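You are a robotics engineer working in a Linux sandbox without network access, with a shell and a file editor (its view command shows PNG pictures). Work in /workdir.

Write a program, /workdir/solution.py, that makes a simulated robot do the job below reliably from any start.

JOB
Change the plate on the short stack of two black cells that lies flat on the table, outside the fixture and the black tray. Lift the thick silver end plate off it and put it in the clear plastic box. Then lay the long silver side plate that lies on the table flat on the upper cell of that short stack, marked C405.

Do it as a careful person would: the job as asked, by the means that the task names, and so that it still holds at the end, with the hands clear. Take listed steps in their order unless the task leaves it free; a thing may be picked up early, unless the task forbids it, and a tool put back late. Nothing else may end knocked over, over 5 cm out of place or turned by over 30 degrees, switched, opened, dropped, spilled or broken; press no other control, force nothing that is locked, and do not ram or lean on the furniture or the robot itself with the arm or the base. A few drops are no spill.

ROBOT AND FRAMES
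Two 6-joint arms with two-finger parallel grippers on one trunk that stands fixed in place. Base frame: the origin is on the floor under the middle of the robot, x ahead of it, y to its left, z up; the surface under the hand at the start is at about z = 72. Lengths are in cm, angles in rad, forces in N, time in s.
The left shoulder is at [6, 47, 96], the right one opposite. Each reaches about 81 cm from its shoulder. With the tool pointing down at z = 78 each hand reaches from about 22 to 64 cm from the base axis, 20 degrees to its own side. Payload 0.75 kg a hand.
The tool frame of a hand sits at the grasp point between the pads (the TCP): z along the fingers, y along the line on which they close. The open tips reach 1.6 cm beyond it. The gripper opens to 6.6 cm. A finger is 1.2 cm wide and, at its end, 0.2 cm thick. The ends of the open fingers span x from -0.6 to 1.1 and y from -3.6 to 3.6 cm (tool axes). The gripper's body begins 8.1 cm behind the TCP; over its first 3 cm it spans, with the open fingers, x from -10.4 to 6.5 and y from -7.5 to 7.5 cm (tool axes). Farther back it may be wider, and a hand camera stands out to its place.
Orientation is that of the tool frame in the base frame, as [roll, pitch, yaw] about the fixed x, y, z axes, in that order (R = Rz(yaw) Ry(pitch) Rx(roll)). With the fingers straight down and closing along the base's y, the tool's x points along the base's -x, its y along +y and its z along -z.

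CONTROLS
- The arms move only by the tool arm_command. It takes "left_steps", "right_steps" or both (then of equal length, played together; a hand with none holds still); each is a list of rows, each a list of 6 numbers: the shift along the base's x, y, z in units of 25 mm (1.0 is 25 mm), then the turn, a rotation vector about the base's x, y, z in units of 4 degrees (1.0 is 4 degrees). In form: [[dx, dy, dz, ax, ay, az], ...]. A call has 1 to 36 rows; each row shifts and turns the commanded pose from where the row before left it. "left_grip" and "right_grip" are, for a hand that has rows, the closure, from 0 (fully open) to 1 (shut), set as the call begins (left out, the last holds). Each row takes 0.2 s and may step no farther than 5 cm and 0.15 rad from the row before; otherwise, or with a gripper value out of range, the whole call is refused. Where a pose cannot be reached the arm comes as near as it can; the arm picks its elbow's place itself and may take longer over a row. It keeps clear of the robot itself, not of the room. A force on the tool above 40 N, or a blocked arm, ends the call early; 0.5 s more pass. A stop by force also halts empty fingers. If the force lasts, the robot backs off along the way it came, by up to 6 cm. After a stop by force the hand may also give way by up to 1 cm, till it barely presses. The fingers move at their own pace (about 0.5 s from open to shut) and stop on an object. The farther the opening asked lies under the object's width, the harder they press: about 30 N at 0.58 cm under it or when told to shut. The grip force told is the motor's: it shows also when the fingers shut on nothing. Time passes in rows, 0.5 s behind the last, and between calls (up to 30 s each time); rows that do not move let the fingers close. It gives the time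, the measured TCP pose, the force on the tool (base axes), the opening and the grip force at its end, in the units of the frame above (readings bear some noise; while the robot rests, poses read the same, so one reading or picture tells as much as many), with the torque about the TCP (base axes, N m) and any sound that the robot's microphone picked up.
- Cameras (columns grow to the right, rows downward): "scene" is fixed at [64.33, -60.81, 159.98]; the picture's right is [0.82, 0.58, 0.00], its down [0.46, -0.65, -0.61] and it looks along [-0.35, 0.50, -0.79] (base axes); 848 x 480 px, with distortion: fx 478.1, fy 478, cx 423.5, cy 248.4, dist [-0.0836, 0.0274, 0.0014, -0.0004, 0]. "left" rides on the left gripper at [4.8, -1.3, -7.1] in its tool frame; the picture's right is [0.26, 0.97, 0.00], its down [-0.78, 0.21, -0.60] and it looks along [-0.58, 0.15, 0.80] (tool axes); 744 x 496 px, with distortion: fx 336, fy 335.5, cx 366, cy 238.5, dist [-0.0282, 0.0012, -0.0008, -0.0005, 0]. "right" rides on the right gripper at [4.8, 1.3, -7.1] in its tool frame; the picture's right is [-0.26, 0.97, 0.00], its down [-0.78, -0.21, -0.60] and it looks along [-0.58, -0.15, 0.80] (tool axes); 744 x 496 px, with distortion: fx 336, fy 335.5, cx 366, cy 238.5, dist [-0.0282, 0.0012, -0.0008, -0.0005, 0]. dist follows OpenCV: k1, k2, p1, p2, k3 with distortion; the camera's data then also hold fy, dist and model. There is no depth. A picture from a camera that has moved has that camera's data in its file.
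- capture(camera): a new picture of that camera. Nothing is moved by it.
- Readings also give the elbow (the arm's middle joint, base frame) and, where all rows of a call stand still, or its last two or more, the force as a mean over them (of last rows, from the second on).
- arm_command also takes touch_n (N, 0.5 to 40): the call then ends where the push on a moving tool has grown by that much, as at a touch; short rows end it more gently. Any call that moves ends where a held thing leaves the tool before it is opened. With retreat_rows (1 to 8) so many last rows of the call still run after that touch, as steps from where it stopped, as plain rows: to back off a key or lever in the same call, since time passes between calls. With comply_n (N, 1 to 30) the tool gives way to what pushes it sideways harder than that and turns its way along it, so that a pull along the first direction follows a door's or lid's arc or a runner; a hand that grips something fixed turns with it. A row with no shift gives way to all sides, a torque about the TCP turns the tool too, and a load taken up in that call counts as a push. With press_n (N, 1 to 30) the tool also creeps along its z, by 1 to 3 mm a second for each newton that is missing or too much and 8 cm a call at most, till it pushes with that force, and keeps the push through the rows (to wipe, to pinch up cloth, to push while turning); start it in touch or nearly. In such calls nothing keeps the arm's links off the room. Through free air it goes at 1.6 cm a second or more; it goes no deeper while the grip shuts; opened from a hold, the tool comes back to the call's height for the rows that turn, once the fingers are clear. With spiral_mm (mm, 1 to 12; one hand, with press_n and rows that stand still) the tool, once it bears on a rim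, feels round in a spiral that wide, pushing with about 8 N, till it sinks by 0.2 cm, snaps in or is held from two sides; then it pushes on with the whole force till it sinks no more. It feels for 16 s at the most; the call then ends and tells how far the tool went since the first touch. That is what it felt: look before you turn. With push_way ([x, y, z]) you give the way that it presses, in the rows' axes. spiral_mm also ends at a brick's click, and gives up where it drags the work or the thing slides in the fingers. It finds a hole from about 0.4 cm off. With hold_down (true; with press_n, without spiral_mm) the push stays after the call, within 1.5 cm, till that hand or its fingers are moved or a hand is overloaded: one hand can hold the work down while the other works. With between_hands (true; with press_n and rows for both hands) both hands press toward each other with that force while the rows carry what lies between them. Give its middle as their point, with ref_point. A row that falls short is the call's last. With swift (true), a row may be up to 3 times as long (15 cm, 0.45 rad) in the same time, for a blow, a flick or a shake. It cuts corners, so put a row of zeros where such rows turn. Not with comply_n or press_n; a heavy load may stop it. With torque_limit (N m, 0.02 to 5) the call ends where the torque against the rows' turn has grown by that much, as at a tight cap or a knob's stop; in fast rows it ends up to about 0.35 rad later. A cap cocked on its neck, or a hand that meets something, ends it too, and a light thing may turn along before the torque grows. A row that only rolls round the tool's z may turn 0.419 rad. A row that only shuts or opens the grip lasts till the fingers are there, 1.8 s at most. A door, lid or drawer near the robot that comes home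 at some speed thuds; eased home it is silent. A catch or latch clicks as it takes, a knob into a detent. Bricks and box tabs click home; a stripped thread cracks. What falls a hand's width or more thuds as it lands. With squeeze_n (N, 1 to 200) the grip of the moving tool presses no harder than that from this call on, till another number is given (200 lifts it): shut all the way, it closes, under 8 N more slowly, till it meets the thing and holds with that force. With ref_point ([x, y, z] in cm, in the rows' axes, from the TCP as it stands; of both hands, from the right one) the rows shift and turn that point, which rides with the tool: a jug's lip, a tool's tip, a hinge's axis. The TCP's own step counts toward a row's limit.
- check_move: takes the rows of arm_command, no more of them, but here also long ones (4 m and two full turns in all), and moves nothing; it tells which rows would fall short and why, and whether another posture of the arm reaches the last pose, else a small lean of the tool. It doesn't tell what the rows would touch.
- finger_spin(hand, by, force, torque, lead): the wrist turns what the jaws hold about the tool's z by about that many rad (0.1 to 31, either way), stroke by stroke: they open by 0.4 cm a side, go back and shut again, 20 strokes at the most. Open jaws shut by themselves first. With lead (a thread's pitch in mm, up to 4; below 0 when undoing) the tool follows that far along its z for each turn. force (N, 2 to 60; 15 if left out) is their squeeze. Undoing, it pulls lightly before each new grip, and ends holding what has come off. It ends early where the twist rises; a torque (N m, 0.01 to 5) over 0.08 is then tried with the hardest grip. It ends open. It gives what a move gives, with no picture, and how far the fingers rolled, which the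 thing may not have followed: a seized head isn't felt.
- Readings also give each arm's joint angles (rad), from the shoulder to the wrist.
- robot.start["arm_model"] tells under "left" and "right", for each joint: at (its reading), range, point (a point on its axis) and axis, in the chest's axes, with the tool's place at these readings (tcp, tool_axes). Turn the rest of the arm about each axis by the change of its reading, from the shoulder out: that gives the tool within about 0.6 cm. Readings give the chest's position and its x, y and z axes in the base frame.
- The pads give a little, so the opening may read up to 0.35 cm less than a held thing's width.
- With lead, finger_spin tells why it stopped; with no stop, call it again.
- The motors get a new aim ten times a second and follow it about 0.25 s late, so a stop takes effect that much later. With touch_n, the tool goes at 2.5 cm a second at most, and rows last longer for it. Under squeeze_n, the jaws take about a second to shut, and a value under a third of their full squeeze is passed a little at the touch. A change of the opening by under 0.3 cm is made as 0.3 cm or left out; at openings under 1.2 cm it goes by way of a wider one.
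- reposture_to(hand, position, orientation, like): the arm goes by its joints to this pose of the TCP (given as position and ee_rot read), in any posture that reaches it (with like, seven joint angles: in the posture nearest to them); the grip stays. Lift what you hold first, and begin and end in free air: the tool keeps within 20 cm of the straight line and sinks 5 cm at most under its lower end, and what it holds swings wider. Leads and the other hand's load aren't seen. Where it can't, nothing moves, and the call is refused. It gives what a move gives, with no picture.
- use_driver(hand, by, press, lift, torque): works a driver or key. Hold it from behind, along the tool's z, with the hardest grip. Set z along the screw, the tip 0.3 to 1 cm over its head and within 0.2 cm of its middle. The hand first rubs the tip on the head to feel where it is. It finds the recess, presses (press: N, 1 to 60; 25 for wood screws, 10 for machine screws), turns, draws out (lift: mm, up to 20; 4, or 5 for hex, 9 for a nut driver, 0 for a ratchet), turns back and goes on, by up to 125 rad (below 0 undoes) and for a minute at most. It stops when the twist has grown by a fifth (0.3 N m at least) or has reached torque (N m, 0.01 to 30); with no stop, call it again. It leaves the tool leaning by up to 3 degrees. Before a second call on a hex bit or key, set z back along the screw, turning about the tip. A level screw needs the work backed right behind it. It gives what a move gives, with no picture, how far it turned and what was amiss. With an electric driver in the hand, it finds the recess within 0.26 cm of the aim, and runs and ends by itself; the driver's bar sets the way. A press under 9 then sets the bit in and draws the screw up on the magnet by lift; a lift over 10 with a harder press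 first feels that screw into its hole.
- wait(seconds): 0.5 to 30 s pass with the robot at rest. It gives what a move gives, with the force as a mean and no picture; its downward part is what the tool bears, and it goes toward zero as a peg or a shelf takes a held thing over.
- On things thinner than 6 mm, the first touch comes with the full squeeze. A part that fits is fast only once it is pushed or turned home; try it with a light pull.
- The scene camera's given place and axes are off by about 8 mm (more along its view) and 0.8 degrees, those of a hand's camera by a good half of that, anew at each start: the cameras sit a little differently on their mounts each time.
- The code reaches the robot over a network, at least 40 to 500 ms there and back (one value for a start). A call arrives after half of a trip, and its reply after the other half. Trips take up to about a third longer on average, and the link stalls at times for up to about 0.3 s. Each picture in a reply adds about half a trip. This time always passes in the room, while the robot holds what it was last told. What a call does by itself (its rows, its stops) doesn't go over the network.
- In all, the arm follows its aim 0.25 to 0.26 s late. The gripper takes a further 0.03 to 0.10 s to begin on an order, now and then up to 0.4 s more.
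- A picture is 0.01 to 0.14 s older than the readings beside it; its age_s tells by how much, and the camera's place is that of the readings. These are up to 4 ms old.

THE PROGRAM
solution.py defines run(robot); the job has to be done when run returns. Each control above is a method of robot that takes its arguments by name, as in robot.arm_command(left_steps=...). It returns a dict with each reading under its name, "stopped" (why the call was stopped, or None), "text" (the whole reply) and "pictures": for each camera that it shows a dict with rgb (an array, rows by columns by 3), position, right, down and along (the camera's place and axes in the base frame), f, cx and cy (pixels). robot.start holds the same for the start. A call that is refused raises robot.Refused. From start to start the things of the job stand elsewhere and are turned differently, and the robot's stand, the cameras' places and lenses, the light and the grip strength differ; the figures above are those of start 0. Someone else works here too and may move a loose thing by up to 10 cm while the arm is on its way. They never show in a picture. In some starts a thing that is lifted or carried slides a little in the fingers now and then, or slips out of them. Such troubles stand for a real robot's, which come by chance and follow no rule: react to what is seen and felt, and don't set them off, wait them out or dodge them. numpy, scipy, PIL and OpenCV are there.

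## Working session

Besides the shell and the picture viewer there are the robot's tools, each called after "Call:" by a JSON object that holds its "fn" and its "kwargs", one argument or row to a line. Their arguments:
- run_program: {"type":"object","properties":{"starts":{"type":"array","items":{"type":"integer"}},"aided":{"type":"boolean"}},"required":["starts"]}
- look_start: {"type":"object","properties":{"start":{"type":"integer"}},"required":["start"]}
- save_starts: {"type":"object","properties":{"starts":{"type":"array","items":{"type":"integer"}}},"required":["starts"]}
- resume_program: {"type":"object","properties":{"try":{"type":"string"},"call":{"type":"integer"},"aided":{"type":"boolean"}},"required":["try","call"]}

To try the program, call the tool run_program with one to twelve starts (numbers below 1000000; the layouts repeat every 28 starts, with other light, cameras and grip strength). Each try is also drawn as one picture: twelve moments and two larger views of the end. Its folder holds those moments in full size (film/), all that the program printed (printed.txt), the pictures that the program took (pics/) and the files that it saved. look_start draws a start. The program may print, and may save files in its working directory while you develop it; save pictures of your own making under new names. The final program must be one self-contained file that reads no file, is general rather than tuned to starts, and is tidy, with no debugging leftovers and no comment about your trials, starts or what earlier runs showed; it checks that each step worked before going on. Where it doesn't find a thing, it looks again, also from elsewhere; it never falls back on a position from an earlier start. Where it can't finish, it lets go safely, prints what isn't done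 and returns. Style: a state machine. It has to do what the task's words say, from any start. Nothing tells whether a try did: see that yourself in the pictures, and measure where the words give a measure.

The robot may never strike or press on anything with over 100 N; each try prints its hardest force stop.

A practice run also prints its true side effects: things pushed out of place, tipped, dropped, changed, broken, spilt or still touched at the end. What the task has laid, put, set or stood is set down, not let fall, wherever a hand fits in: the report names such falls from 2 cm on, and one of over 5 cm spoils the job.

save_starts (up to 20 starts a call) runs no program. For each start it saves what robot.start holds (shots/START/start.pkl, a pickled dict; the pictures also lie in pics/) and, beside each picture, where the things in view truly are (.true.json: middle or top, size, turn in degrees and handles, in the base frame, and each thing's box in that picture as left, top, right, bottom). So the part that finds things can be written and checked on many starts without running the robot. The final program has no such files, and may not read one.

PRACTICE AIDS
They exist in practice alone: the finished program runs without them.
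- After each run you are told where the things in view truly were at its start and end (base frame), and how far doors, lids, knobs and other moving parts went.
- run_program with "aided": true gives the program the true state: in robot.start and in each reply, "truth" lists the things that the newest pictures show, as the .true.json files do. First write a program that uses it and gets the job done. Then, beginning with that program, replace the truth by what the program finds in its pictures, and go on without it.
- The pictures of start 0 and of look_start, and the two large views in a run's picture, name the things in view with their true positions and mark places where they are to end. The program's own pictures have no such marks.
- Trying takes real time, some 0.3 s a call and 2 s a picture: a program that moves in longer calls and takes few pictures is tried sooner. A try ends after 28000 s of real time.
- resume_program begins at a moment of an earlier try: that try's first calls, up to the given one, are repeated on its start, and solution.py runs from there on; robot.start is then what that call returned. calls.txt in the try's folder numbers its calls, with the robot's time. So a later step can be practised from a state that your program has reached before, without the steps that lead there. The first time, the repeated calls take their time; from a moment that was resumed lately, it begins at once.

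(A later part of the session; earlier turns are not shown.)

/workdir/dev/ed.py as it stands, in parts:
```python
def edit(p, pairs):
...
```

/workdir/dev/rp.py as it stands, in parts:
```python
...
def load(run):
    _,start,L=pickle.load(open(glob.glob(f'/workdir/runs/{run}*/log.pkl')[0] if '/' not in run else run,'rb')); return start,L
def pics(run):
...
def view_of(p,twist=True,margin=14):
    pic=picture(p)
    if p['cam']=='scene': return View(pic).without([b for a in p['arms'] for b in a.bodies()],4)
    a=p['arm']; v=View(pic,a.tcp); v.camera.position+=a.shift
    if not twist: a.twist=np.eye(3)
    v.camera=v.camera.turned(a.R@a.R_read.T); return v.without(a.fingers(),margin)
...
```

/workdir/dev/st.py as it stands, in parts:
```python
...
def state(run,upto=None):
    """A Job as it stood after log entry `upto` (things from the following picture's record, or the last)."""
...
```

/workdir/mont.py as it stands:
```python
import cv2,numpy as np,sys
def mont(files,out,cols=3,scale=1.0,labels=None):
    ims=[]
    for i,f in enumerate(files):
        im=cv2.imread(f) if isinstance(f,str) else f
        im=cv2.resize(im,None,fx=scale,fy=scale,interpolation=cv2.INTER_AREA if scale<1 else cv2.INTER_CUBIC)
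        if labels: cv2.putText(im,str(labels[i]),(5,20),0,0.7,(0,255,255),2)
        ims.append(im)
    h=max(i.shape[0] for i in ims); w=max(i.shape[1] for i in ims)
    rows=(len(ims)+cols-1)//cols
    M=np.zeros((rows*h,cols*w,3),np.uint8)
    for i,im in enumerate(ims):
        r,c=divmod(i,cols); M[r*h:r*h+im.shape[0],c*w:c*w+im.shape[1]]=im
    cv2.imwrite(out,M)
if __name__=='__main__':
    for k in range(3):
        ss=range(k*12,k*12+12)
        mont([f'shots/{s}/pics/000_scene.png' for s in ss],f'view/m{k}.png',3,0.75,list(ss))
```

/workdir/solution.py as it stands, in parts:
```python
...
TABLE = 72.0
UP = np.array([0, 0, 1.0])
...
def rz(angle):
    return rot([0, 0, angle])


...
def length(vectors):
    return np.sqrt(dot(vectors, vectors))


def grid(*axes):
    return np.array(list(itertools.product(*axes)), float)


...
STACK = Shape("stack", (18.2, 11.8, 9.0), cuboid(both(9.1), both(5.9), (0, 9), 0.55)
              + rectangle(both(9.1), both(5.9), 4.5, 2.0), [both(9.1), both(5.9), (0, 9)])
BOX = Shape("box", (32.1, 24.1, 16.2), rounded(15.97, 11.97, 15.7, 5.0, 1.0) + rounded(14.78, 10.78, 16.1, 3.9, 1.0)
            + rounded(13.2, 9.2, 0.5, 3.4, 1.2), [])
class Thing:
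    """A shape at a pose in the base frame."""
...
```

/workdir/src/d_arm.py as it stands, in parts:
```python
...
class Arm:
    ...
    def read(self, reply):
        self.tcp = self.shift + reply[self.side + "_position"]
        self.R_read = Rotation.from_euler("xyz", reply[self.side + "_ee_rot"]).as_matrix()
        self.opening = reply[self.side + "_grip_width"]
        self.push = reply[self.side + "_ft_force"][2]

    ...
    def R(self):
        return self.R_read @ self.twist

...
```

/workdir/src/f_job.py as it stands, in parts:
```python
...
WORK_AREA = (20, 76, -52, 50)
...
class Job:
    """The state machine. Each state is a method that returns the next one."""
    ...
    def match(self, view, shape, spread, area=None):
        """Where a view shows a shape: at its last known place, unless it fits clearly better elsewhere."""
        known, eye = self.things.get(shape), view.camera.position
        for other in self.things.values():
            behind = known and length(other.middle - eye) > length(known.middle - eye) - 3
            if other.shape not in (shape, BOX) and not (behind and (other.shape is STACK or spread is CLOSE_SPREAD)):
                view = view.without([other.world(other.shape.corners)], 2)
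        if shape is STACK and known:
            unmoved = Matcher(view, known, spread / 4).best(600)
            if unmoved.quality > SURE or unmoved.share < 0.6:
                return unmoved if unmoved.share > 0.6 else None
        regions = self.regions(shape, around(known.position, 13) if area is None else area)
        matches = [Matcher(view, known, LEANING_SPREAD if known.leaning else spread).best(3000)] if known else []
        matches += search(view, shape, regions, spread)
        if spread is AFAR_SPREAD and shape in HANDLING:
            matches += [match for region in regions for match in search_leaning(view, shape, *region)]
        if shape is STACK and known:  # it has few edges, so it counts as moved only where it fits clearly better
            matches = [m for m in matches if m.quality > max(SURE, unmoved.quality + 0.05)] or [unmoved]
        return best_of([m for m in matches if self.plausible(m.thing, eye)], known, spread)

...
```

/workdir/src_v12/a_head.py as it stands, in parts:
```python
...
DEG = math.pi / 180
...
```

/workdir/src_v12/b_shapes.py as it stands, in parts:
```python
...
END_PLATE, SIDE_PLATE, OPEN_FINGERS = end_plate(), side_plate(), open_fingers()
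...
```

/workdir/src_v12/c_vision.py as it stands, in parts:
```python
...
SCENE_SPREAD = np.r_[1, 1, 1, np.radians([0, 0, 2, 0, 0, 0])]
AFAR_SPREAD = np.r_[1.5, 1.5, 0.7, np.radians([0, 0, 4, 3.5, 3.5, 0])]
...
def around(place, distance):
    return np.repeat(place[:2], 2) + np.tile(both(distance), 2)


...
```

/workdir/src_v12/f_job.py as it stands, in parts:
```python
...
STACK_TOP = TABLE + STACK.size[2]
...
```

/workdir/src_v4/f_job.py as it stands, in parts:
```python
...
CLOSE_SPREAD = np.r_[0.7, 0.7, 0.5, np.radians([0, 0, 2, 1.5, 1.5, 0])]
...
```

```bash
cd /workdir; sed -n 291,560p src/f_job.py; ls runs/054_start158 runs/054_start158/pics | head -60
```

```text
    def rooms(self):
        return [self.room(arm, self.shape) for arm in self.arms]

    def options(self):
        """Lists of legs that could come next: the usual ones, then those that draw the part out of a tight place."""
        shape, part, rooms, spots = self.shape, self.things[self.shape], self.rooms(), self.destinations()
        if part.leaning:
            flat = onward(rooms, shape, downhill(part, self.level(part)), spots)
            yield legs(rooms, part, rooms[0].sliding(part, flat), False)
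            yield legs(rooms, part, flat, False)
            return
        elsewhere = (apart(spots, part.position) > 3) | (abs(wrap(spots[:, 3] - part.yaw, math.pi)) > 20 * DEG)
        usual = legs(rooms, part, spots[elsewhere | (spots[:, 2] > TABLE)], True)
        if shape is END_PLATE and self.level(part) == STACK_TOP:
            usual += legs(rooms, part, onward(rooms, shape, slides(part.spot, 6.5) + [0, 0, 0, 0, 1], spots), False)
        yield usual
        nearby = slides(part.spot, 19, 2)
        roomy, free = onward(rooms, shape, nearby, spots), rooms[0].sliding(part, nearby)
        yield legs(rooms, part, rooms[0].sliding(part, roomy), False)
        if len(roomy) and self.level(part) == TABLE:
            gain = apart(part.position, roomy).min() - apart(free[:, None], roomy).min(1)
            yield legs(rooms, part, costlier(free, np.where(gain > 1.5, -gain, np.inf)), False)

    def passable(self, leg):
        """Whether there is a clear way for the hand to the part, and for the part to its spot."""
        arm, grip, pick = leg[:3]
        room, place = self.room(arm, self.shape), hand_pose(leg.spot, grip)
        if leg.carried:
            clear = room.carry_route(self.shape, grip, room.launch(self.shape, grip, pick), leg.spot)
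        else:
            clear = room.way_cost(flattening(pick, place) if self.things[self.shape].leaning else [pick, place])[1]
        return bool(clear and self.room(arm).route(self.viewpoint(leg), self.hovering(leg)))

    def plan(self):
        """Choose the arm, the grip and the spot for the part's next move; tells whether it starts as it did before."""
        def cost(leg):
            """A start that has failed is varied; a side from which it keeps failing is given up."""
            starts = sum(same_start(leg, failed) for _, failed in self.failures)
            sides = sum(same_side(leg, failed) for _, failed in self.failures)
            return leg.cost - same_start(leg, self.leg) + 0.7 * starts + max(sides - 2, 0)

        for leg in (leg for options in self.options() for leg in sorted(options, key=cost)[:40]):
            if self.passable(leg):
                kept, self.leg = same_start(leg, self.leg), leg
                return kept
        raise Setback(f"there is no safe way to move the {self.shape.name}")

    def reroute(self, first):
        """Choose the spot for the part in the hand, and the stops on the way there from a pose."""
        leg, room, spots = self.leg, self.room(self.leg.arm, self.shape), self.destinations()
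        change = apart(spots, leg.spot) / 15 + abs(wrap(spots[:, 3] - leg.spot[3])) / 2
        costs = room.place_costs(spots, leg.grip)[:, 0] + change
        for i in np.argsort(costs)[:min(12, np.isfinite(costs).sum())]:
            self.leg, self.stops = leg._replace(spot=spots[i]), room.carry_route(self.shape, leg.grip, first, spots[i])
            if self.stops:
                return
        raise Setback(f"there is no clear way for the {self.shape.name}")

    def hovering(self, leg):
        return self.room(leg.arm).over(leg.pick, 4.5, self.things[self.shape].normal)

    def viewpoint(self, leg):
        """A pose, headed about as for the grip, from which the hand's camera sees all of the part."""
        thing = self.things[self.shape]
        farther, turn, lean = grid((0, 4, 8, 14), np.arange(-60, 61, 15) * DEG, np.arange(0, 41, 10) * DEG).T
        poses = np.c_[np.zeros((len(lean), 3)), leg.pick[3] + turn, lean, 0 * lean]
        distance = 10 + 0.9 * thing.shape.size[0] + farther
        focus = LENS + distance[:, None] * SIGHT - TIP
        poses[:, :3] = thing.position - np.einsum("nij,nj->ni", orientation(poses), focus)
        room = self.room(leg.arm)
        cost = room.pose_cost(poses, FREE_REACH - 1.5) + 16 * np.maximum(1 - room.hand_gap(poses) / 7, 0) ** 2
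        return poses[np.argmin(cost + farther / 15 + turn ** 2 + 2 * lean ** 2)]

    # ---- what is done

    def in_box(self, thing):
        inside = self.things[BOX].local(thing.position)
        return abs(inside[0]) < 10 and abs(inside[1]) < 7 and inside[2] < 3

    def boxed(self):
        return END_PLATE in self.things and BOX in self.things and self.in_box(self.things[END_PLATE])

    def laid(self):
        plate, stack = self.things.get(SIDE_PLATE), self.things.get(STACK)
        return bool(plate and stack) and apart(plate.position, stack.position) < 2.2 and plate.position[2] == STACK_TOP

    # ---- states

    def survey(self):
        """With both hands out of the way, find the things of the job and the console beside them."""
        self.rounds += 1
        for arm in self.arms:
            self.park(arm)
        scene = self.scene_view()
        self.console = self.console or console_in(scene) or console_in(self.hand_view(self.look_from_above((52, 44))))
        for shape in (END_PLATE, STACK, BOX, SIDE_PLATE):
            self.find(scene, shape)
        return self.choose

    def choose(self):
        shape = END_PLATE if not self.boxed() else SIDE_PLATE if not self.laid() else None
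        if shape is None:
            return self.finish
        if shape is not self.shape:
            self.shape, self.rounds = shape, 0
        self.leg = None
        self.plan()
        return self.approach

    def approach(self):
        """Look at the part from a little way off, with the hand that is to take it."""
        for _ in range(4):
            arm, part = self.leg.arm, self.things[self.shape]
            self.travel(arm, self.viewpoint(self.leg))
            drift = 7 if self.glance() > GOOD else 4.5  # if the part lies still, any difference is the arm's
            if alike(part, self.things[self.shape], 3) and not self.inspect(arm, self.shape, AFAR_SPREAD, drift):
                raise Setback(f"the {self.shape.name} isn't where it was")
            self.plan()
            if self.leg.arm is arm and alike(part, self.things[self.shape], 3):
                return self.hover
        raise Setback(f"the {self.shape.name} can't be approached")

    def hover(self):
        """Hold the fingers over the grip, and correct their place by close looks."""
        arm = self.leg.arm
        for _ in range(4):
            part = self.things[self.shape]
            self.go(arm, self.hovering(self.leg), 0.6)
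            way = part.position - arm.tcp
            if not self.inspect(arm, self.shape, CLOSE_SPREAD, 3.5) or not alike(part, self.things[self.shape], 3):
                raise Setback(f"the {self.shape.name} isn't under the hand")
            kept = self.plan()
            if self.leg.arm is not arm:
                return self.approach
            if kept and length(self.things[self.shape].position - arm.tcp - way) < 1.2:
                return self.grasp
        raise Setback(f"the hand doesn't settle over the {self.shape.name}")

    def grasp(self):
        (arm, grip, pick), part = self.leg[:3], self.things[self.shape]
        arm.grip(grip.width + 3)
        arm.move(raised(pick, 2.8, part.normal), 0.25)
        above = arm.lower(pick, part.normal)
        if above > 0.8 + 0.3 * self.doubts(self.grasp):
            raise Setback("the fingers landed on something")
        arm.grip(0)
        if not max(EMPTY, grip.width - 0.4) < arm.opening < grip.width + 0.4:
            raise Setback(f"the fingers missed the {self.shape.name}")
        self.leg = self.leg._replace(grip=grip._replace(z=grip.z + above))
        if not part.leaning:
            self.things[self.shape] = self.held()
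        if self.glance() > SURE and not alike(self.things[self.shape], self.held(), 3.5):
            raise Setback(f"the fingers hold the {self.shape.name} in the wrong place")
        arm.loaded = True
        if not self.leg.carried:
            return self.flatten if part.leaning else self.draw
        self.launch = self.room(arm, self.shape).launch(self.shape, self.leg.grip, np.r_[arm.pose[:3], pick[3:]])
        self.reroute(self.launch)
        return self.lift

    def flatten(self):
        """Draw a leaning part off its support and lay it on the table."""
        arm, place = self.leg.arm, hand_pose(self.leg.spot, self.leg.grip)
        _, clear, level = flattening(arm.pose, place)
        arm.follow(clear, 1.5)
        arm.follow(level)
        arm.lower(place)
        return self.release

    def draw(self):
        """Shift a part that lies out of reach for lifting to where it can be lifted."""
        arm, place = self.leg.arm, hand_pose(self.leg.spot, self.leg.grip)
        arm.follow(raised(place, 1.5))
        if not arm.is_at(place, 1):
            arm.follow(place)
        return self.release

    def lift(self):
        self.leg.arm.take_up(3)
        self.leg.arm.follow(self.launch, HANDLING[self.shape].slack - 3)
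        return self.carry

    def carry(self):
        """Bring the part over its spot; over the stack, where nothing can be in the way, it comes low at once."""
        arm, stops = self.leg.arm, list(self.stops)
        while apart(stops[0], stops[-1]) > 6:
            arm.move(stops.pop(0), 1.2)
        *via, last = stops if np.isclose(self.leg.spot[2], STACK_TOP) else stops[:1]
        arm.follow(last, via=via)
        return self.aim

    def aim(self):
        """From over the spot, see where the part and the things round it really are."""
        arm, scene = self.leg.arm, self.scene_view()
        self.check_load(scene)
        self.things[self.shape] = self.held()
        target = self.things[BOX if self.shape is END_PLATE else STACK]
        self.notice(scene, target.shape)
        self.reroute(arm.pose)
        still = alike(target, self.things[target.shape], 1.5)
        return self.set_down if still and apart(arm.pose, self.stops[-1]) < 10 else self.carry

    def set_down(self):
        arm, place = self.leg.arm, hand_pose(self.leg.spot, self.leg.grip)
        arm.move(self.stops[-1], 0.5, via=self.stops[:-1])
        if arm.lower(place) > 1.8 + 0.5 * self.doubts(self.set_down):
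            arm.follow(raised(arm.pose, 3), HANDLING[self.shape].slack)
            raise Setback(f"the {self.shape.name} met something on the way down")
        return self.release

    def release(self):
        self.things[self.shape] = self.held(self.leg.spot[2])
        self.fallen.discard(self.shape)
        self.let_go(self.leg.arm)
        return self.survey

    def recover(self):
        """Go on with a part that has left its place; otherwise let go and begin again from a fresh look."""
        state, patient = self.failures[-1][0], len(self.failures) < ATTEMPTS
        for arm in self.arms:
            if arm.loaded and patient and state in (self.lift, self.carry, self.aim, self.set_down):
                return self.lift if state == self.lift else self.aim
            if arm.loaded:
                arm.lower(np.r_[arm.pose[:2], TABLE, arm.pose[3:]])
            if arm.closure == 1:
                self.things[self.shape] = self.held(STACK_TOP)
                if self.held().position[2] > self.leg.spot[2] + 1.5:
                    self.fallen.add(self.shape)
            if arm.closure > 0:
                self.let_go(arm)
        return self.survey if patient else self.give_up

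    def finish(self):
        for arm in self.arms:
            self.park(arm)
        print("The end plate is in the box and the side plate lies on the stack.")
        for shape in self.fallen:
            print(f"Not done as asked: the {shape.name} slipped and fell into its place instead of being set down.")

    def give_up(self):
        for arm in self.arms:
            with contextlib.suppress(Setback):
                if arm.closure > 0:
                    self.let_go(arm)
                self.park(arm)
        if not self.boxed():
            print("Not done: the end plate isn't in the box.")
        if not self.laid():
            print("Not done: the side plate isn't laid on the stack.")


def run(robot):
    Job(robot).run()
runs/054_start158:
calls.txt
diag.txt
film
film.png
log.pkl
pics
printed.txt
solution.py

runs/054_start158/pics:
000_left.json
000_left.png
000_right.json
000_right.png
000_scene.json
000_scene.png
006_scene.json
006_scene.png
010_scene.json
010_scene.png
011_left.json
011_left.png
015_left.json
015_left.png
026_scene.json
026_scene.png
035_scene.json
035_scene.png
039_scene.json
039_scene.png
040_right.json
040_right.png
044_right.json
044_right.png
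054_scene.json
054_scene.png
066_scene.json
066_scene.png
069_left.json
069_left.png
075_right.json
075_right.png
081_left.json
081_left.png
087_right.json
087_right.png
093_left.json
093_left.png
097_left.json
097_left.png
101_left.json
101_left.png
107_right.json
107_right.png
111_right.json
111_right.png
114_right.json
114_right.png
118_right.json
```

View /workdir/runs/054_start158/film.png

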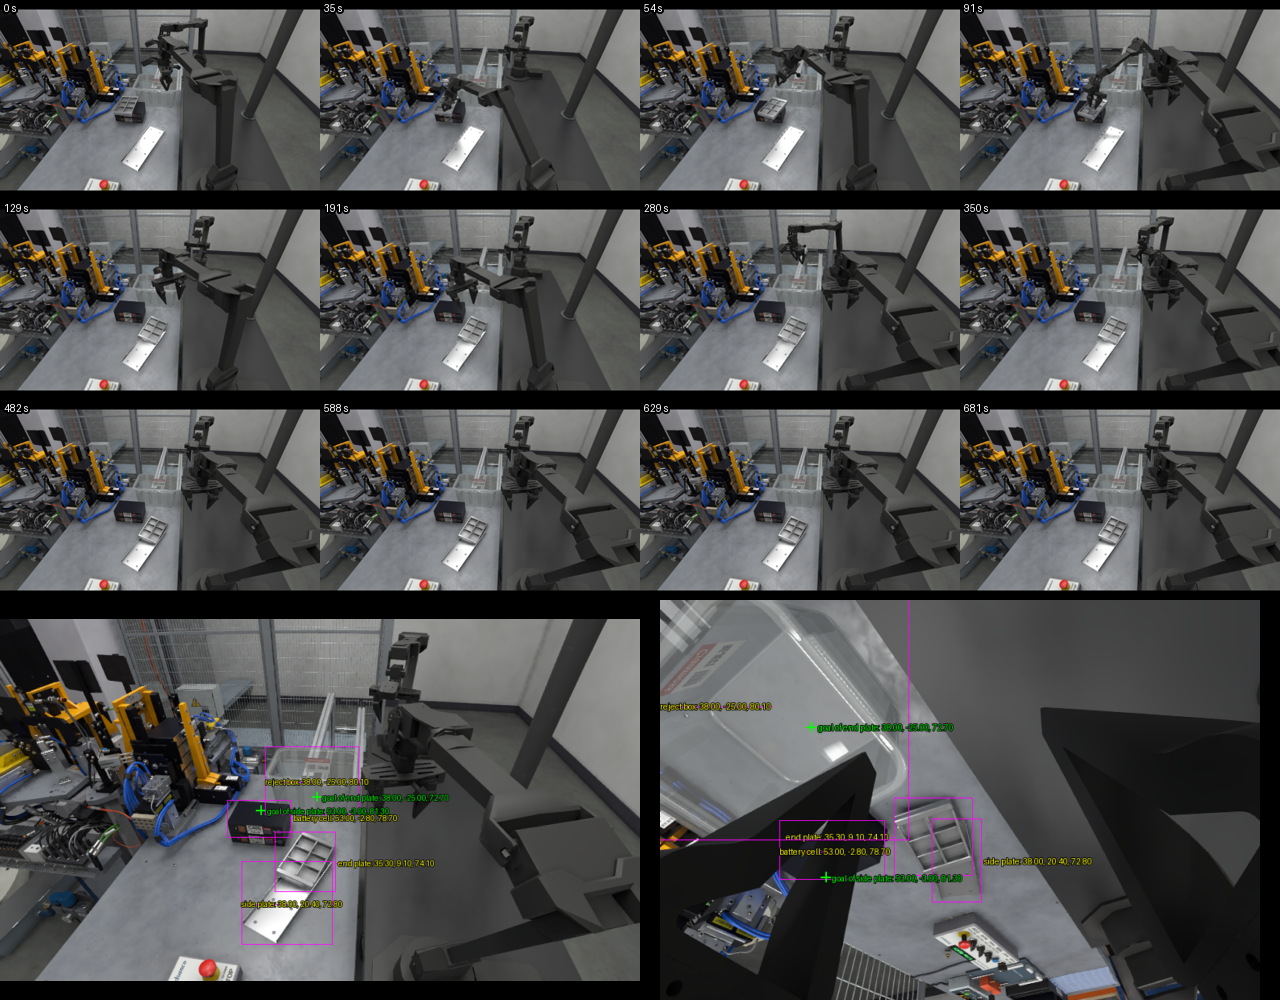

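```bash
cd /workdir; sed -n 116,200p runs/054_start158/diag.txt; cat runs/054_start158/printed.txt | tail -30; cat dev/st.py; cat dev/diag.py | head -120
```

```text
Setback: there is no safe way to move the end plate.
[recover] call 157 t 452
[survey] call 157 t 452
    mount q0.78 [ 0.02 -0.51  0.14]
    #40 end plate q0.44 s0.52 err [-1.1  3.9  5. ] 17 LEAN 30 true tilt 9
    #40 stack q0.58 s1.00 err [ 0.6  0.6 -0.2] 2
    #40 box q0.41 s0.96 err [ 1.4 -0.3 -0.8] 1
    #40 side plate q0.48 s0.67 err [ 0.3 -0.1 -0.6] 1
[choose] call 163 t 469
Setback: there is no safe way to move the end plate.
[recover] call 163 t 469
[survey] call 163 t 469
    mount q0.81 [ 0.02 -0.52  0.11]
    #42 end plate q0.53 s0.46 err [0.2 3.  2.9] 13 LEAN 25 true tilt 9
    #42 stack q0.58 s1.00 err [ 0.6  0.6 -0.2] 2
    #42 box q0.41 s0.96 err [ 1.4 -0.6 -1. ] 2
    #42 side plate q0.57 s0.59 err [0.1 0.2 0. ] 1
[choose] call 169 t 486
Setback: there is no safe way to move the end plate.
[recover] call 169 t 486
[survey] call 169 t 486
    mount q0.78 [ 0.06 -0.52  0.09]
    #44 end plate q0.52 s0.44 err [0.1 3.  3.1] 14 LEAN 26 true tilt 9
    #44 stack q0.58 s1.00 err [ 0.6  0.6 -0.2] 2
    #44 box q0.41 s0.96 err [ 1.4 -0.2 -0.7] 2
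    #44 side plate q0.58 s0.59 err [ 0.2  0.2 -0.1] 1
[choose] call 175 t 504
Setback: there is no safe way to move the end plate.
[recover] call 175 t 504
[survey] call 175 t 504
    mount q0.80 [ 0.04 -0.52  0.12]
    #46 end plate q0.55 s0.43 err [1.4 2.1 1.2] 10 LEAN 20 true tilt 9
    #46 stack q0.59 s1.00 err [ 0.6  0.6 -0.2] 2
    #46 box q0.41 s0.96 err [ 1.4 -0.2 -0.8] 1
    #46 side plate q0.57 s0.61 err [ 0.2  0.1 -0.1] 1
[choose] call 181 t 522
Setback: there is no safe way to move the end plate.
[recover] call 181 t 522
[survey] call 181 t 522
    mount q0.78 [ 0.05 -0.51  0.1 ]
    #48 end plate q0.53 s0.40 err [-0.3  2.7  3.6] 9 LEAN 20 true tilt 9
    #48 stack q0.58 s1.00 err [ 0.6  0.6 -0.2] 2
    #48 box q0.40 s0.96 err [ 1.4 -0.4 -0.9] 2
    #48 side plate q0.59 s0.58 err [ 0.2  0.2 -0.1] 1
[choose] call 187 t 540
Setback: there is no safe way to move the end plate.
[recover] call 187 t 540
[survey] call 187 t 540
    mount q0.78 [ 0.01 -0.52  0.12]
    #50 end plate q0.51 s0.47 err [0.1 3.  3.1] 14 LEAN 26 true tilt 9
    #50 stack q0.58 s1.00 err [ 0.6  0.6 -0.2] 2
    #50 box q0.41 s0.96 err [ 1.4 -0.4 -0.9] 2
    #50 side plate q0.58 s0.59 err [ 0.2  0.2 -0.1] 1
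[choose] call 193 t 557
Setback: there is no safe way to move the end plate.
[recover] call 193 t 557
[survey] call 193 t 557
    mount q0.79 [ 0.02 -0.52  0.14]
    #52 end plate q0.53 s0.43 err [0.1 3.  3. ] 13 LEAN 25 true tilt 9
    #52 stack q0.59 s1.00 err [ 0.6  0.6 -0.2] 2
    #52 box q0.41 s0.96 err [ 1.4 -0.4 -0.9] 2
    #52 side plate q0.58 s0.59 err [ 0.2  0.1 -0.1] 1
[choose] call 199 t 574
Setback: there is no safe way to move the end plate.
[recover] call 199 t 574
[survey] call 199 t 574
    mount q0.78 [ 0.08 -0.55  0.1 ]
    #54 end plate NONE q0.64
    mount q0.78 [ 0.06 -0.5   0.13]
    #55 end plate NONE q0.30
    mount q0.76 [ 0.05 -0.47  0.15]
    #56 end plate q0.42 s0.40 err [0.8 2.7 3.2] 14 LEAN 37 true tilt 9
    #56 stack q0.58 s1.00 err [ 0.6  0.6 -0.2] 2
    #56 box q0.40 s0.96 err [ 1.4 -0.1 -0.7] 2
    #56 side plate q0.47 s0.75 err [ 0.2  0.1 -0.4] 1
[choose] call 211 t 615
Setback: there is no safe way to move the end plate.
[recover] call 211 t 615
[survey] call 211 t 615
    mount q0.78 [ 0.06 -0.52  0.16]
    #58 end plate q0.54 s0.43 err [1.4 2.  1.1] 10 LEAN 21 true tilt 9
    #58 stack q0.58 s1.00 err [ 0.6  0.6 -0.2] 2
    #58 box q0.41 s0.96 err [ 1.4 -0.2 -0.7] 1
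    #58 side plate q0.57 s0.61 err [ 0.2  0.2 -0. ] 2
[choose] call 217 t 633
ay to move the end plate.
Setback: there is no safe way to move the end plate.
Setback: there is no safe way to move the end plate.
Setback: there is no safe way to move the end plate.
Setback: there is no safe way to move the end plate.
Setback: there is no safe way to move the end plate.
Setback: there is no safe way to move the end plate.
Setback: there is no safe way to move the end plate.
Setback: there is no safe way to move the end plate.
Setback: there is no safe way to move the end plate.
Setback: there is no safe way to move the end plate.
Setback: there is no safe way to move the end plate.
Not done: the end plate isn't in the box.
Not done: the side plate isn't laid on the stack.
calls 231 pics 62 t 680.7 cpu 352 legs 2
exec(open('/workdir/dev/rp.py').read())
def state(run,upto=None):
    """A Job as it stood after log entry `upto` (things from the following picture's record, or the last)."""
    start,L=load(run); job=Job(Fake(start)); upto=upto or len(L)
    P=[e for e in L[:upto+1] if e[0]=='pic'][-1]
    for a,x in zip(job.arms,P[4]): a.twist=x[2]; a.shift=x[4]; a.shoulder=a.shoulder+a.shift; a.read(start)
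    for e in L[:upto]:
        if e[0]=='cmd': job.arms[e[1]=='right'].read(e[4])
    job.things={SH[n]:Thing(SH[n],p,rz(y)) for n,(p,y) in P[6].items()}; job.shape=SH.get(P[8])
    job.console=console_at(job.things[STACK].position+[-2.9,49.8,8])
    return job
def ps(p): return f'{p[:3].round(1)} {(np.r_[wrap(p[3]), p[4:]] / DEG).round()}'


# ======== diagnostics (development only)
import pickle, time, traceback
np.set_printoptions(suppress=True, precision=2, linewidth=200)
LOG = []; TRUE = {}; CUR = {}
def truth_things(tl):
    T = {}
    for t in tl or []:
        if 'foot_top_z' not in t or 'yaw' not in t: continue
        p = np.array([*t['centre'][:2], t['foot_top_z'][0]]); R = rz(np.radians(t['yaw'])); th = None
        if t['name'] == 'end plate': th = Thing(END_PLATE, p, R)
        if t['name'] == 'side plate': th = Thing(SIDE_PLATE, p, R)
        if t['name'] == 'reject box': th = Thing(BOX, p, R)
        if t['name'] == 'battery cell' and 77.5 < t['centre'][2] < 80 and abs(t['centre'][1]) < 15 and t['centre'][0] < 64 and t.get('tilt', 0) < 20: th = Thing(STACK, [p[0], p[1] - 0.2, 72], R)
        if th: th.raw = t; T[th.shape] = th
    return T
class Spy:
    def __init__(s, r): s.r = r; s.start = r.start; s.Refused = r.Refused; s.t = 0; s.n = 0; s.pics = 0; TRUE.update(truth_things(r.start.get('truth')))
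    def arm_command(s, **k):
        r = s.r.arm_command(**k); s.t = r['t']; s.n += 1
        if r['stopped']: print('   STOP', s.n, r['stopped'][:90])
        extra = [l for l in r['text'].split('\n') if 'sound' in l.lower() or 'heard' in l.lower()]
        if extra: print('   SOUND', s.n, extra)
        side = 'left' if 'left_steps' in k else 'right'
        LOG.append(('cmd', side, np.sum(k[side + '_steps'], 0), len(k[side + '_steps']), {a: b for a, b in r.items() if a.startswith(side) or a in ('t', 'stopped')}, np.array(k[side + '_steps'])))
        return r
    def capture(s, camera):
        r = s.r.capture(camera=camera); s.n += 1; s.pics += 1; TRUE.update(truth_things(r.get('truth')))
        job = CUR['job']; pic = dict(r['pictures'][camera]); pic['rgb'] = cv2.imencode('.png', pic['rgb'])[1]
        LOG.append(('pic', camera, pic, r.get('truth'), [(a.tcp, a.R_read, a.twist, a.opening, a.shift) for a in job.arms], CUR.get('state'),
                    {sh.name: (t.position.copy(), t.yaw) for sh, t in job.things.items()}, job.leg and tuple(job.leg.grip), job.shape and job.shape.name))
        return r
def terr(th):
    tr = TRUE.get(th.shape)
    if tr is None: return f'at {th.position.round(1)} {th.yaw / DEG:.0f}'
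    return f'err {(th.position - tr.position).round(1)} {wrap(th.yaw - tr.yaw, math.pi) / DEG:.0f}' + (f' LEAN {math.acos(th.normal[2]) / DEG:.0f}' if th.leaning else '') + (f' true tilt {tr.raw.get("tilt")}' if tr.raw.get('tilt') else '')
def ps(p): return f'{p[:3].round(1)} {(np.r_[wrap(p[3]), p[4:]] / DEG).round()}'
def wrapm(cls, name, before=None, after=None):
    f = getattr(cls, name)
    def g(self, *a, **k):
        if before: before(self, *a, **k)
        r = f(self, *a, **k)
        if after: after(self, r, *a, **k)
        return r
    setattr(cls, name, g)
PEEK = False
for _n in ('survey', 'choose', 'approach', 'hover', 'grasp', 'draw', 'flatten', 'lift', 'carry', 'aim', 'set_down', 'recover', 'finish', 'give_up'):
    def _b(self, _n=_n):
        CUR['state'] = _n; print(f'[{_n}] call {self.robot.n} t {self.robot.t:.0f}')
        if PEEK and _n in ('lift', 'draw', 'aim'):
            self.robot.capture(self.leg.arm.side)
    wrapm(Job, _n, _b)
_Mbest = Matcher.best
def _best(self, *a):
    m = _Mbest(self, *a); CUR.setdefault('q', []).append(m.quality); return m
Matcher.best = _best
def _match(self, m, view, shape, *a):
    print(f'    #{self.robot.pics} {shape.name}', f'q{m.quality:.2f} s{m.share:.2f} {terr(m.thing)}' if m else f'NONE q{max(CUR["q"], default=0):.2f}'); CUR['q'] = []
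wrapm(Job, 'match', lambda *a: CUR.update(q=[]), _match)
def _plan(self, r):
    l = self.leg; pl = hand_pose(l.spot, l.grip)
    if not r: print(f'    plan {l.arm.side} c{l.cost:.1f} {"carry" if l.carried else "draw"} grip {np.array(l.grip[:2]).round(1)} pick {ps(l.pick)} place {ps(pl)} reach {l.arm.posture(np.array([l.pick, pl])).reach.round(1)}')
wrapm(Job, 'plan', None, _plan)
wrapm(Job, 'reroute', None, lambda self, r, f: print('    route', [ps(s) for s in self.stops[-1:]], len(self.stops), 'from', ps(f), 'R %.1f' % self.leg.arm.posture(f).reach))
wrapm(Arm, 'correct', None, lambda self, r, *a: print('    shift', self.shift.round(1), 'twist', (cv2.Rodrigues(self.twist)[0].ravel() / DEG).round(1), '' if r else 'REJECTED'))
wrapm(Job, 'check_load', lambda *a: CUR.update(q=[]), lambda self, r, s: print('    load q%.2f' % CUR['q'][-1], terr(self.held())))
wrapm(Job, 'hand_view', lambda *a: CUR.update(q=[]), lambda self, r, arm: print('    mount q%.2f' % CUR['q'][-1], arm.mount.round(2)))
def _low(self, r, pose, *a):
    e = self.pose - pose; e[3] = wrap(e[3]); print(f'    lowered: off {e[:3].round(1)} {(e[3:] / DEG).round(1)}')
wrapm(Arm, 'lower', None, _low)
wrapm(Arm, 'grip', None, lambda self, r, o: o == 0 and print('    shut', self.opening))
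import io, contextlib
def run(robot):
    spy = CUR['spy'] = Spy(robot); job = CUR['job'] = Job(spy); t0 = time.process_time(); out = io.StringIO()
    with contextlib.redirect_stdout(out):
        try: job.run()
        except Exception: print('CRASH', traceback.format_exc())
    open('diag.txt', 'w').write(out.getvalue())
    print('\n'.join(l[:110] for l in out.getvalue().split('\n') if l.startswith(('Setback', 'Done', 'Not', 'CRASH', '   STOP', '   SOUND')))[-700:])
    print('calls', spy.n, 'pics', spy.pics, 't', spy.t, 'cpu %.0f' % (time.process_time() - t0), 'legs', out.getvalue().count('[grasp]'))
    pickle.dump((robot.start['arm_model'], {k: v for k, v in robot.start.items() if k not in ('pictures',)}, LOG), open('log.pkl', 'wb'))
```

```bash
cd /workdir; cat dev/rp.py; cat dev/probe.py | head -60; cat build.sh; cat dev/ed.py; cat runs/054_start158/calls.txt | sed -n 50,70p | cut -c1-200
```

```text
import sys,json,time,pickle,glob; sys.path.insert(0,'/workdir')
for f in sorted(glob.glob('/workdir/src/*.py')): exec(compile(open(f).read(),f,'exec'))
from mont import mont
np.set_printoptions(suppress=True,precision=2,linewidth=220)
_s=open('/workdir/dev/diag.py').read(); exec(_s[_s.index('def truth_things'):_s.index('class Spy')])
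class Fake:
    def __init__(s,start): s.start=start
def load(run):
    _,start,L=pickle.load(open(glob.glob(f'/workdir/runs/{run}*/log.pkl')[0] if '/' not in run else run,'rb')); return start,L
def pics(run):
    start,L=load(run); out=[]; T=truth_things(start.get('truth'))
    for e in L:
        if e[0]!='pic': continue
        _,cam,pic,truth,arms,state,things,shift,shape=e[:9]
        pic=dict(pic); T=dict(T); T.update(truth_things(truth))
        A=[Arm(Fake(start),s) for s in('left','right')]
        for a,x in zip(A,arms): a.tcp,a.R_read,a.twist,a.opening=x[:4]; a.shift=x[4] if len(x)>4 else np.zeros(3); a.shoulder=a.shoulder+a.shift
        out.append(dict(cam=cam,pic=pic,T=T,arms=A,state=state,things=things,grip=shift,shape=shape,arm=A[cam=='right'],n=len(out)+1,run=run))
    return out
def picture(p):
    pic=dict(p['pic']); pic['rgb']=cv2.imdecode(pic['rgb'],1); return pic
def view_of(p,twist=True,margin=14):
    pic=picture(p)
    if p['cam']=='scene': return View(pic).without([b for a in p['arms'] for b in a.bodies()],4)
    a=p['arm']; v=View(pic,a.tcp); v.camera.position+=a.shift
    if not twist: a.twist=np.eye(3)
    v.camera=v.camera.turned(a.R@a.R_read.T); return v.without(a.fingers(),margin)
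def draw(view,items,scale=1):
    im=view.rgb[...,::-1].copy(); im[view.free==0]=im[view.free==0]//4*3+np.array([50,0,0],np.uint8)
    im=cv2.resize(im,None,fx=scale,fy=scale,interpolation=cv2.INTER_CUBIC)
    for th,cam,col in items:
        P,_=seen_edges(th,cam)
        for u in cam.project(th.world(P)):
            if abs(u).max()<5000: cv2.circle(im,tuple(np.round((u+0.5)*scale-0.5).astype(int)),1,col,-1)
    return im
SH={s.name:s for s in(END_PLATE,SIDE_PLATE,BOX,STACK)}
def cmds(run,a=0,b=999):
    start,L=load(run); A={s:Arm(Fake(start),s) for s in('left','right')}
    for i,e in enumerate(L):
        if e[0]=='cmd' and a<=i+1<=b:
            s=e[1]; r=e[4]; arm=A[s]; arm.read(r); p=arm.pose; P=arm.posture(p)
            print(i+1,s[0],e[3],'d',e[2][:3]*2.5,'p',p[:3],(p[3:]/DEG).round(0),'reach %.1f bend %.0f'%(P.reach,P.wrist_bend/DEG),'F',r[s+'_ft_force'],'w',r[s+'_grip_width'],(r['stopped'] or '')[:22])
def console_at(b): return [Block(b + [2.5, 11, -2.5], (8.5, 19)), Block(b + [0, 11, 1.5], (4, 15))]
import numpy as np
def run(robot):
    s = robot.start
    for k in ('t','stopped','right_position','right_ee_rot','right_ft_force','right_grip_width','right_grip_force','left_position','left_grip_width'):
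        print(k, s.get(k))
    print([l for l in s.get('text','').split('\n') if 'sound' in l.lower() or 'heard' in l.lower()])
    r = robot.capture(camera='scene')
    for t in r.get('truth') or []:
        if t['name'] in ('end plate',): print({k: t[k] for k in t if k in ('centre','yaw','tilt','foot_top_z')})
    robot.capture(camera='right')
#!/bin/sh
cd /workdir
if [ "$1" = final ]; then cat src/*.py > solution.py; else cat src/*.py dev/diag.py > solution.py; fi
python3 -c "import solution" && wc -l solution.py
def edit(p, pairs):
    p='/workdir/'+p; s=open(p).read()
    for a,b in pairs:
        if isinstance(a,tuple):
            i=s.index(a[0]); j=s.index(a[1],i) if a[1] else len(s); s=s[:i]+b+s[j:]
        else:
            assert s.count(a)==1,(p,a,s.count(a)); s=s.replace(a,b)
    open(p,'w').write(s)
50 110.9 s arm_command
51 114.3 s arm_command
52 114.3 s capture
53 118.1 s arm_command
54 119.9 s arm_command
55 120.0 s capture
56 129.3 s arm_command
57 131.7 s arm_command
58 133.8 s arm_command
59 135.6 s arm_command
60 135.7 s capture
61 143.5 s arm_command
62 145.5 s arm_command
63 147.4 s arm_command
64 149.0 s arm_command
65 149.1 s capture
66 158.1 s arm_command
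67 159.9 s arm_command
68 162.7 s arm_command
69 164.2 s arm_command
70 164.3 s capture
```

```bash
cd /workdir; cat > dev/q18.py <<'E'
exec(open('/workdir/dev/st.py').read())
run='054_start158'
P=pics(run); start,L=load(run)
idx=[i for i,e in enumerate(L) if e[0]=='pic']
for n in (11,12,14,16,17,22,25):
    p=P[n-1]; job=state(run,idx[n-1]); v=view_of(p)
    if p['cam']!='scene': v.camera.position+=p['arm'].R@np.array([0.05,-0.5,0.1] if p['cam']=='left' else [0.15,0.15,-0.6])
    side=job.things.pop(SIDE_PLATE); tr=p['T'][END_PLATE]
    t=time.time()
    m=job.match(v,END_PLATE,SCENE_SPREAD if p['cam']=='scene' else AFAR_SPREAD,WORK_AREA if p['cam']=='scene' else around(tr.position,20))
    print(n,p['cam'],None if not m else (round(m.quality,2),round(m.share,2),m.thing.position.round(1),round(m.thing.yaw/DEG),m.thing.leaning,(cv2.Rodrigues(m.turn)[0].ravel()/DEG).round()),'true',tr.raw['centre'],tr.raw['yaw'],tr.raw.get('tilt'),tr.raw['foot_top_z'],round(time.time()-t))
print(side.spot, job.things[END_PLATE].spot)
E
python3 dev/q18.py
```

```text
11 scene None true [35.3, 9.1, 74.1] -106.0 9 [72.2, 76.0] 1
12 left (np.float64(0.62), np.float64(0.99), array([32. , 10.8, 72.7]), 76, np.False_, array([ 0.,  9., -0.])) true [35.3, 9.1, 74.1] -106.0 9 [72.2, 76.0] 8
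14 left (np.float64(0.56), np.float64(0.8), array([32.2, 12.6, 71. ]), 74, np.False_, array([4., 9., 0.])) true [35.3, 9.1, 74.1] -106.0 9 [72.2, 76.0] 8
16 left (np.float64(0.59), np.float64(1.0), array([32. , 11.1, 71.4]), 76, np.False_, array([1., 9., 0.])) true [35.3, 9.1, 74.1] -106.0 9 [72.2, 76.0] 8
17 left (np.float64(0.55), np.float64(0.73), array([33.7, 10.5, 72.2]), 75, np.False_, array([-1.,  5.,  0.])) true [35.3, 9.1, 74.1] -106.0 9 [72.2, 76.0] 9
22 right None true [35.3, 9.1, 74.1] -106.0 9 [72.2, 76.0] 8
25 left (np.float64(0.56), np.float64(0.6), array([34.1, 11.6, 71.6]), 76, np.False_, array([ 3.,  4., -0.])) true [35.3, 9.1, 74.1] -106.0 9 [72.2, 76.0] 8
[38.65 20.36 72.    1.24] [39.55  2.72 81.    0.87]
```

View /workdir/runs/054_start158/pics/069_left.png

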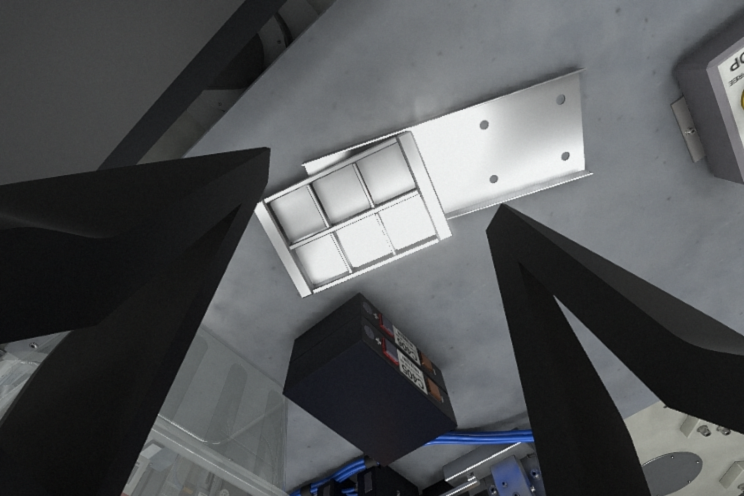

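```bash
cd /workdir; cp -r src src_v13; python3 - <<'E'
exec(open('/workdir/dev/ed.py').read())
edit('src/f_job.py',[('''        known, eye = self.things.get(shape), view.camera.position
        for other in self.things.values():
            behind = known and length(other.middle - eye) > length(known.middle - eye) - 3
            if other.shape not in (shape, BOX) and not (behind and (other.shape is STACK or spread is CLOSE_SPREAD)):
''','''        known, eye = self.things.get(shape), view.camera.position
        unhiding = (shape, BOX, SIDE_PLATE) if shape is END_PLATE else (shape, BOX)  # a fallen end plate lands on top
        for other in self.things.values():
            behind = known and length(other.middle - eye) > length(known.middle - eye) - 3
            if other.shape not in unhiding and not (behind and (other.shape is STACK or spread is CLOSE_SPREAD)):
''')])
E
cat > dev/onside.py <<'E'

# ---- practice: the first carry puts the end plate on the side plate, and its place is then forgotten
_dest, _room, _release, _aim = Job.destinations, Job.room, Job.release, Job.aim
STAGE = dict(on=True)
def _d(self):
    if not STAGE['on']: return _dest(self)
    k = int(self.robot.start['left_position'][0] * 100) % 4
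    side = self.things[SIDE_PLATE]; toward = side.R[:, 0] * (-1 if side.R[1, 0] > 0 else 1); across = np.cross(UP, toward)
    along, off, turn = [(11, 2.5, 5), (13, -3, 30), (6, 0, 80), (15, 1, -50)][k]
    p = side.position + along * toward + off * across
    return np.array([[p[0] + dx, p[1] + dy, TABLE + 1.6, side.yaw + (turn + t) * DEG + h, (dx * dx + dy * dy) / 4 + (t / 15) ** 2] for dx, dy, t, h in grid((-2, 0, 2), (-2, 0, 2), (-15, 0, 15), (0, math.pi))])
def _r(self, arm, load=None):
    side = self.things.pop(SIDE_PLATE, None) if STAGE['on'] else None
    r = _room(self, arm, load)
    if side: self.things[SIDE_PLATE] = side
    return r
def _rel(self):
    carried = self.leg.carried; r = _release(self)
    if STAGE['on'] and carried:
        STAGE['on'] = False; print('==== STAGED'); t = self.things[END_PLATE]
        self.things[END_PLATE] = Thing(END_PLATE, np.r_[t.position[:2] + [4, -6], STACK_TOP], rz(t.yaw - 0.4))
    return r
Job.destinations, Job.room, Job.release = _d, _r, _rel
E
cat src/*.py dev/diag.py dev/onside.py > solution.py; python3 -c "import solution"
```

```text
(no output)
```

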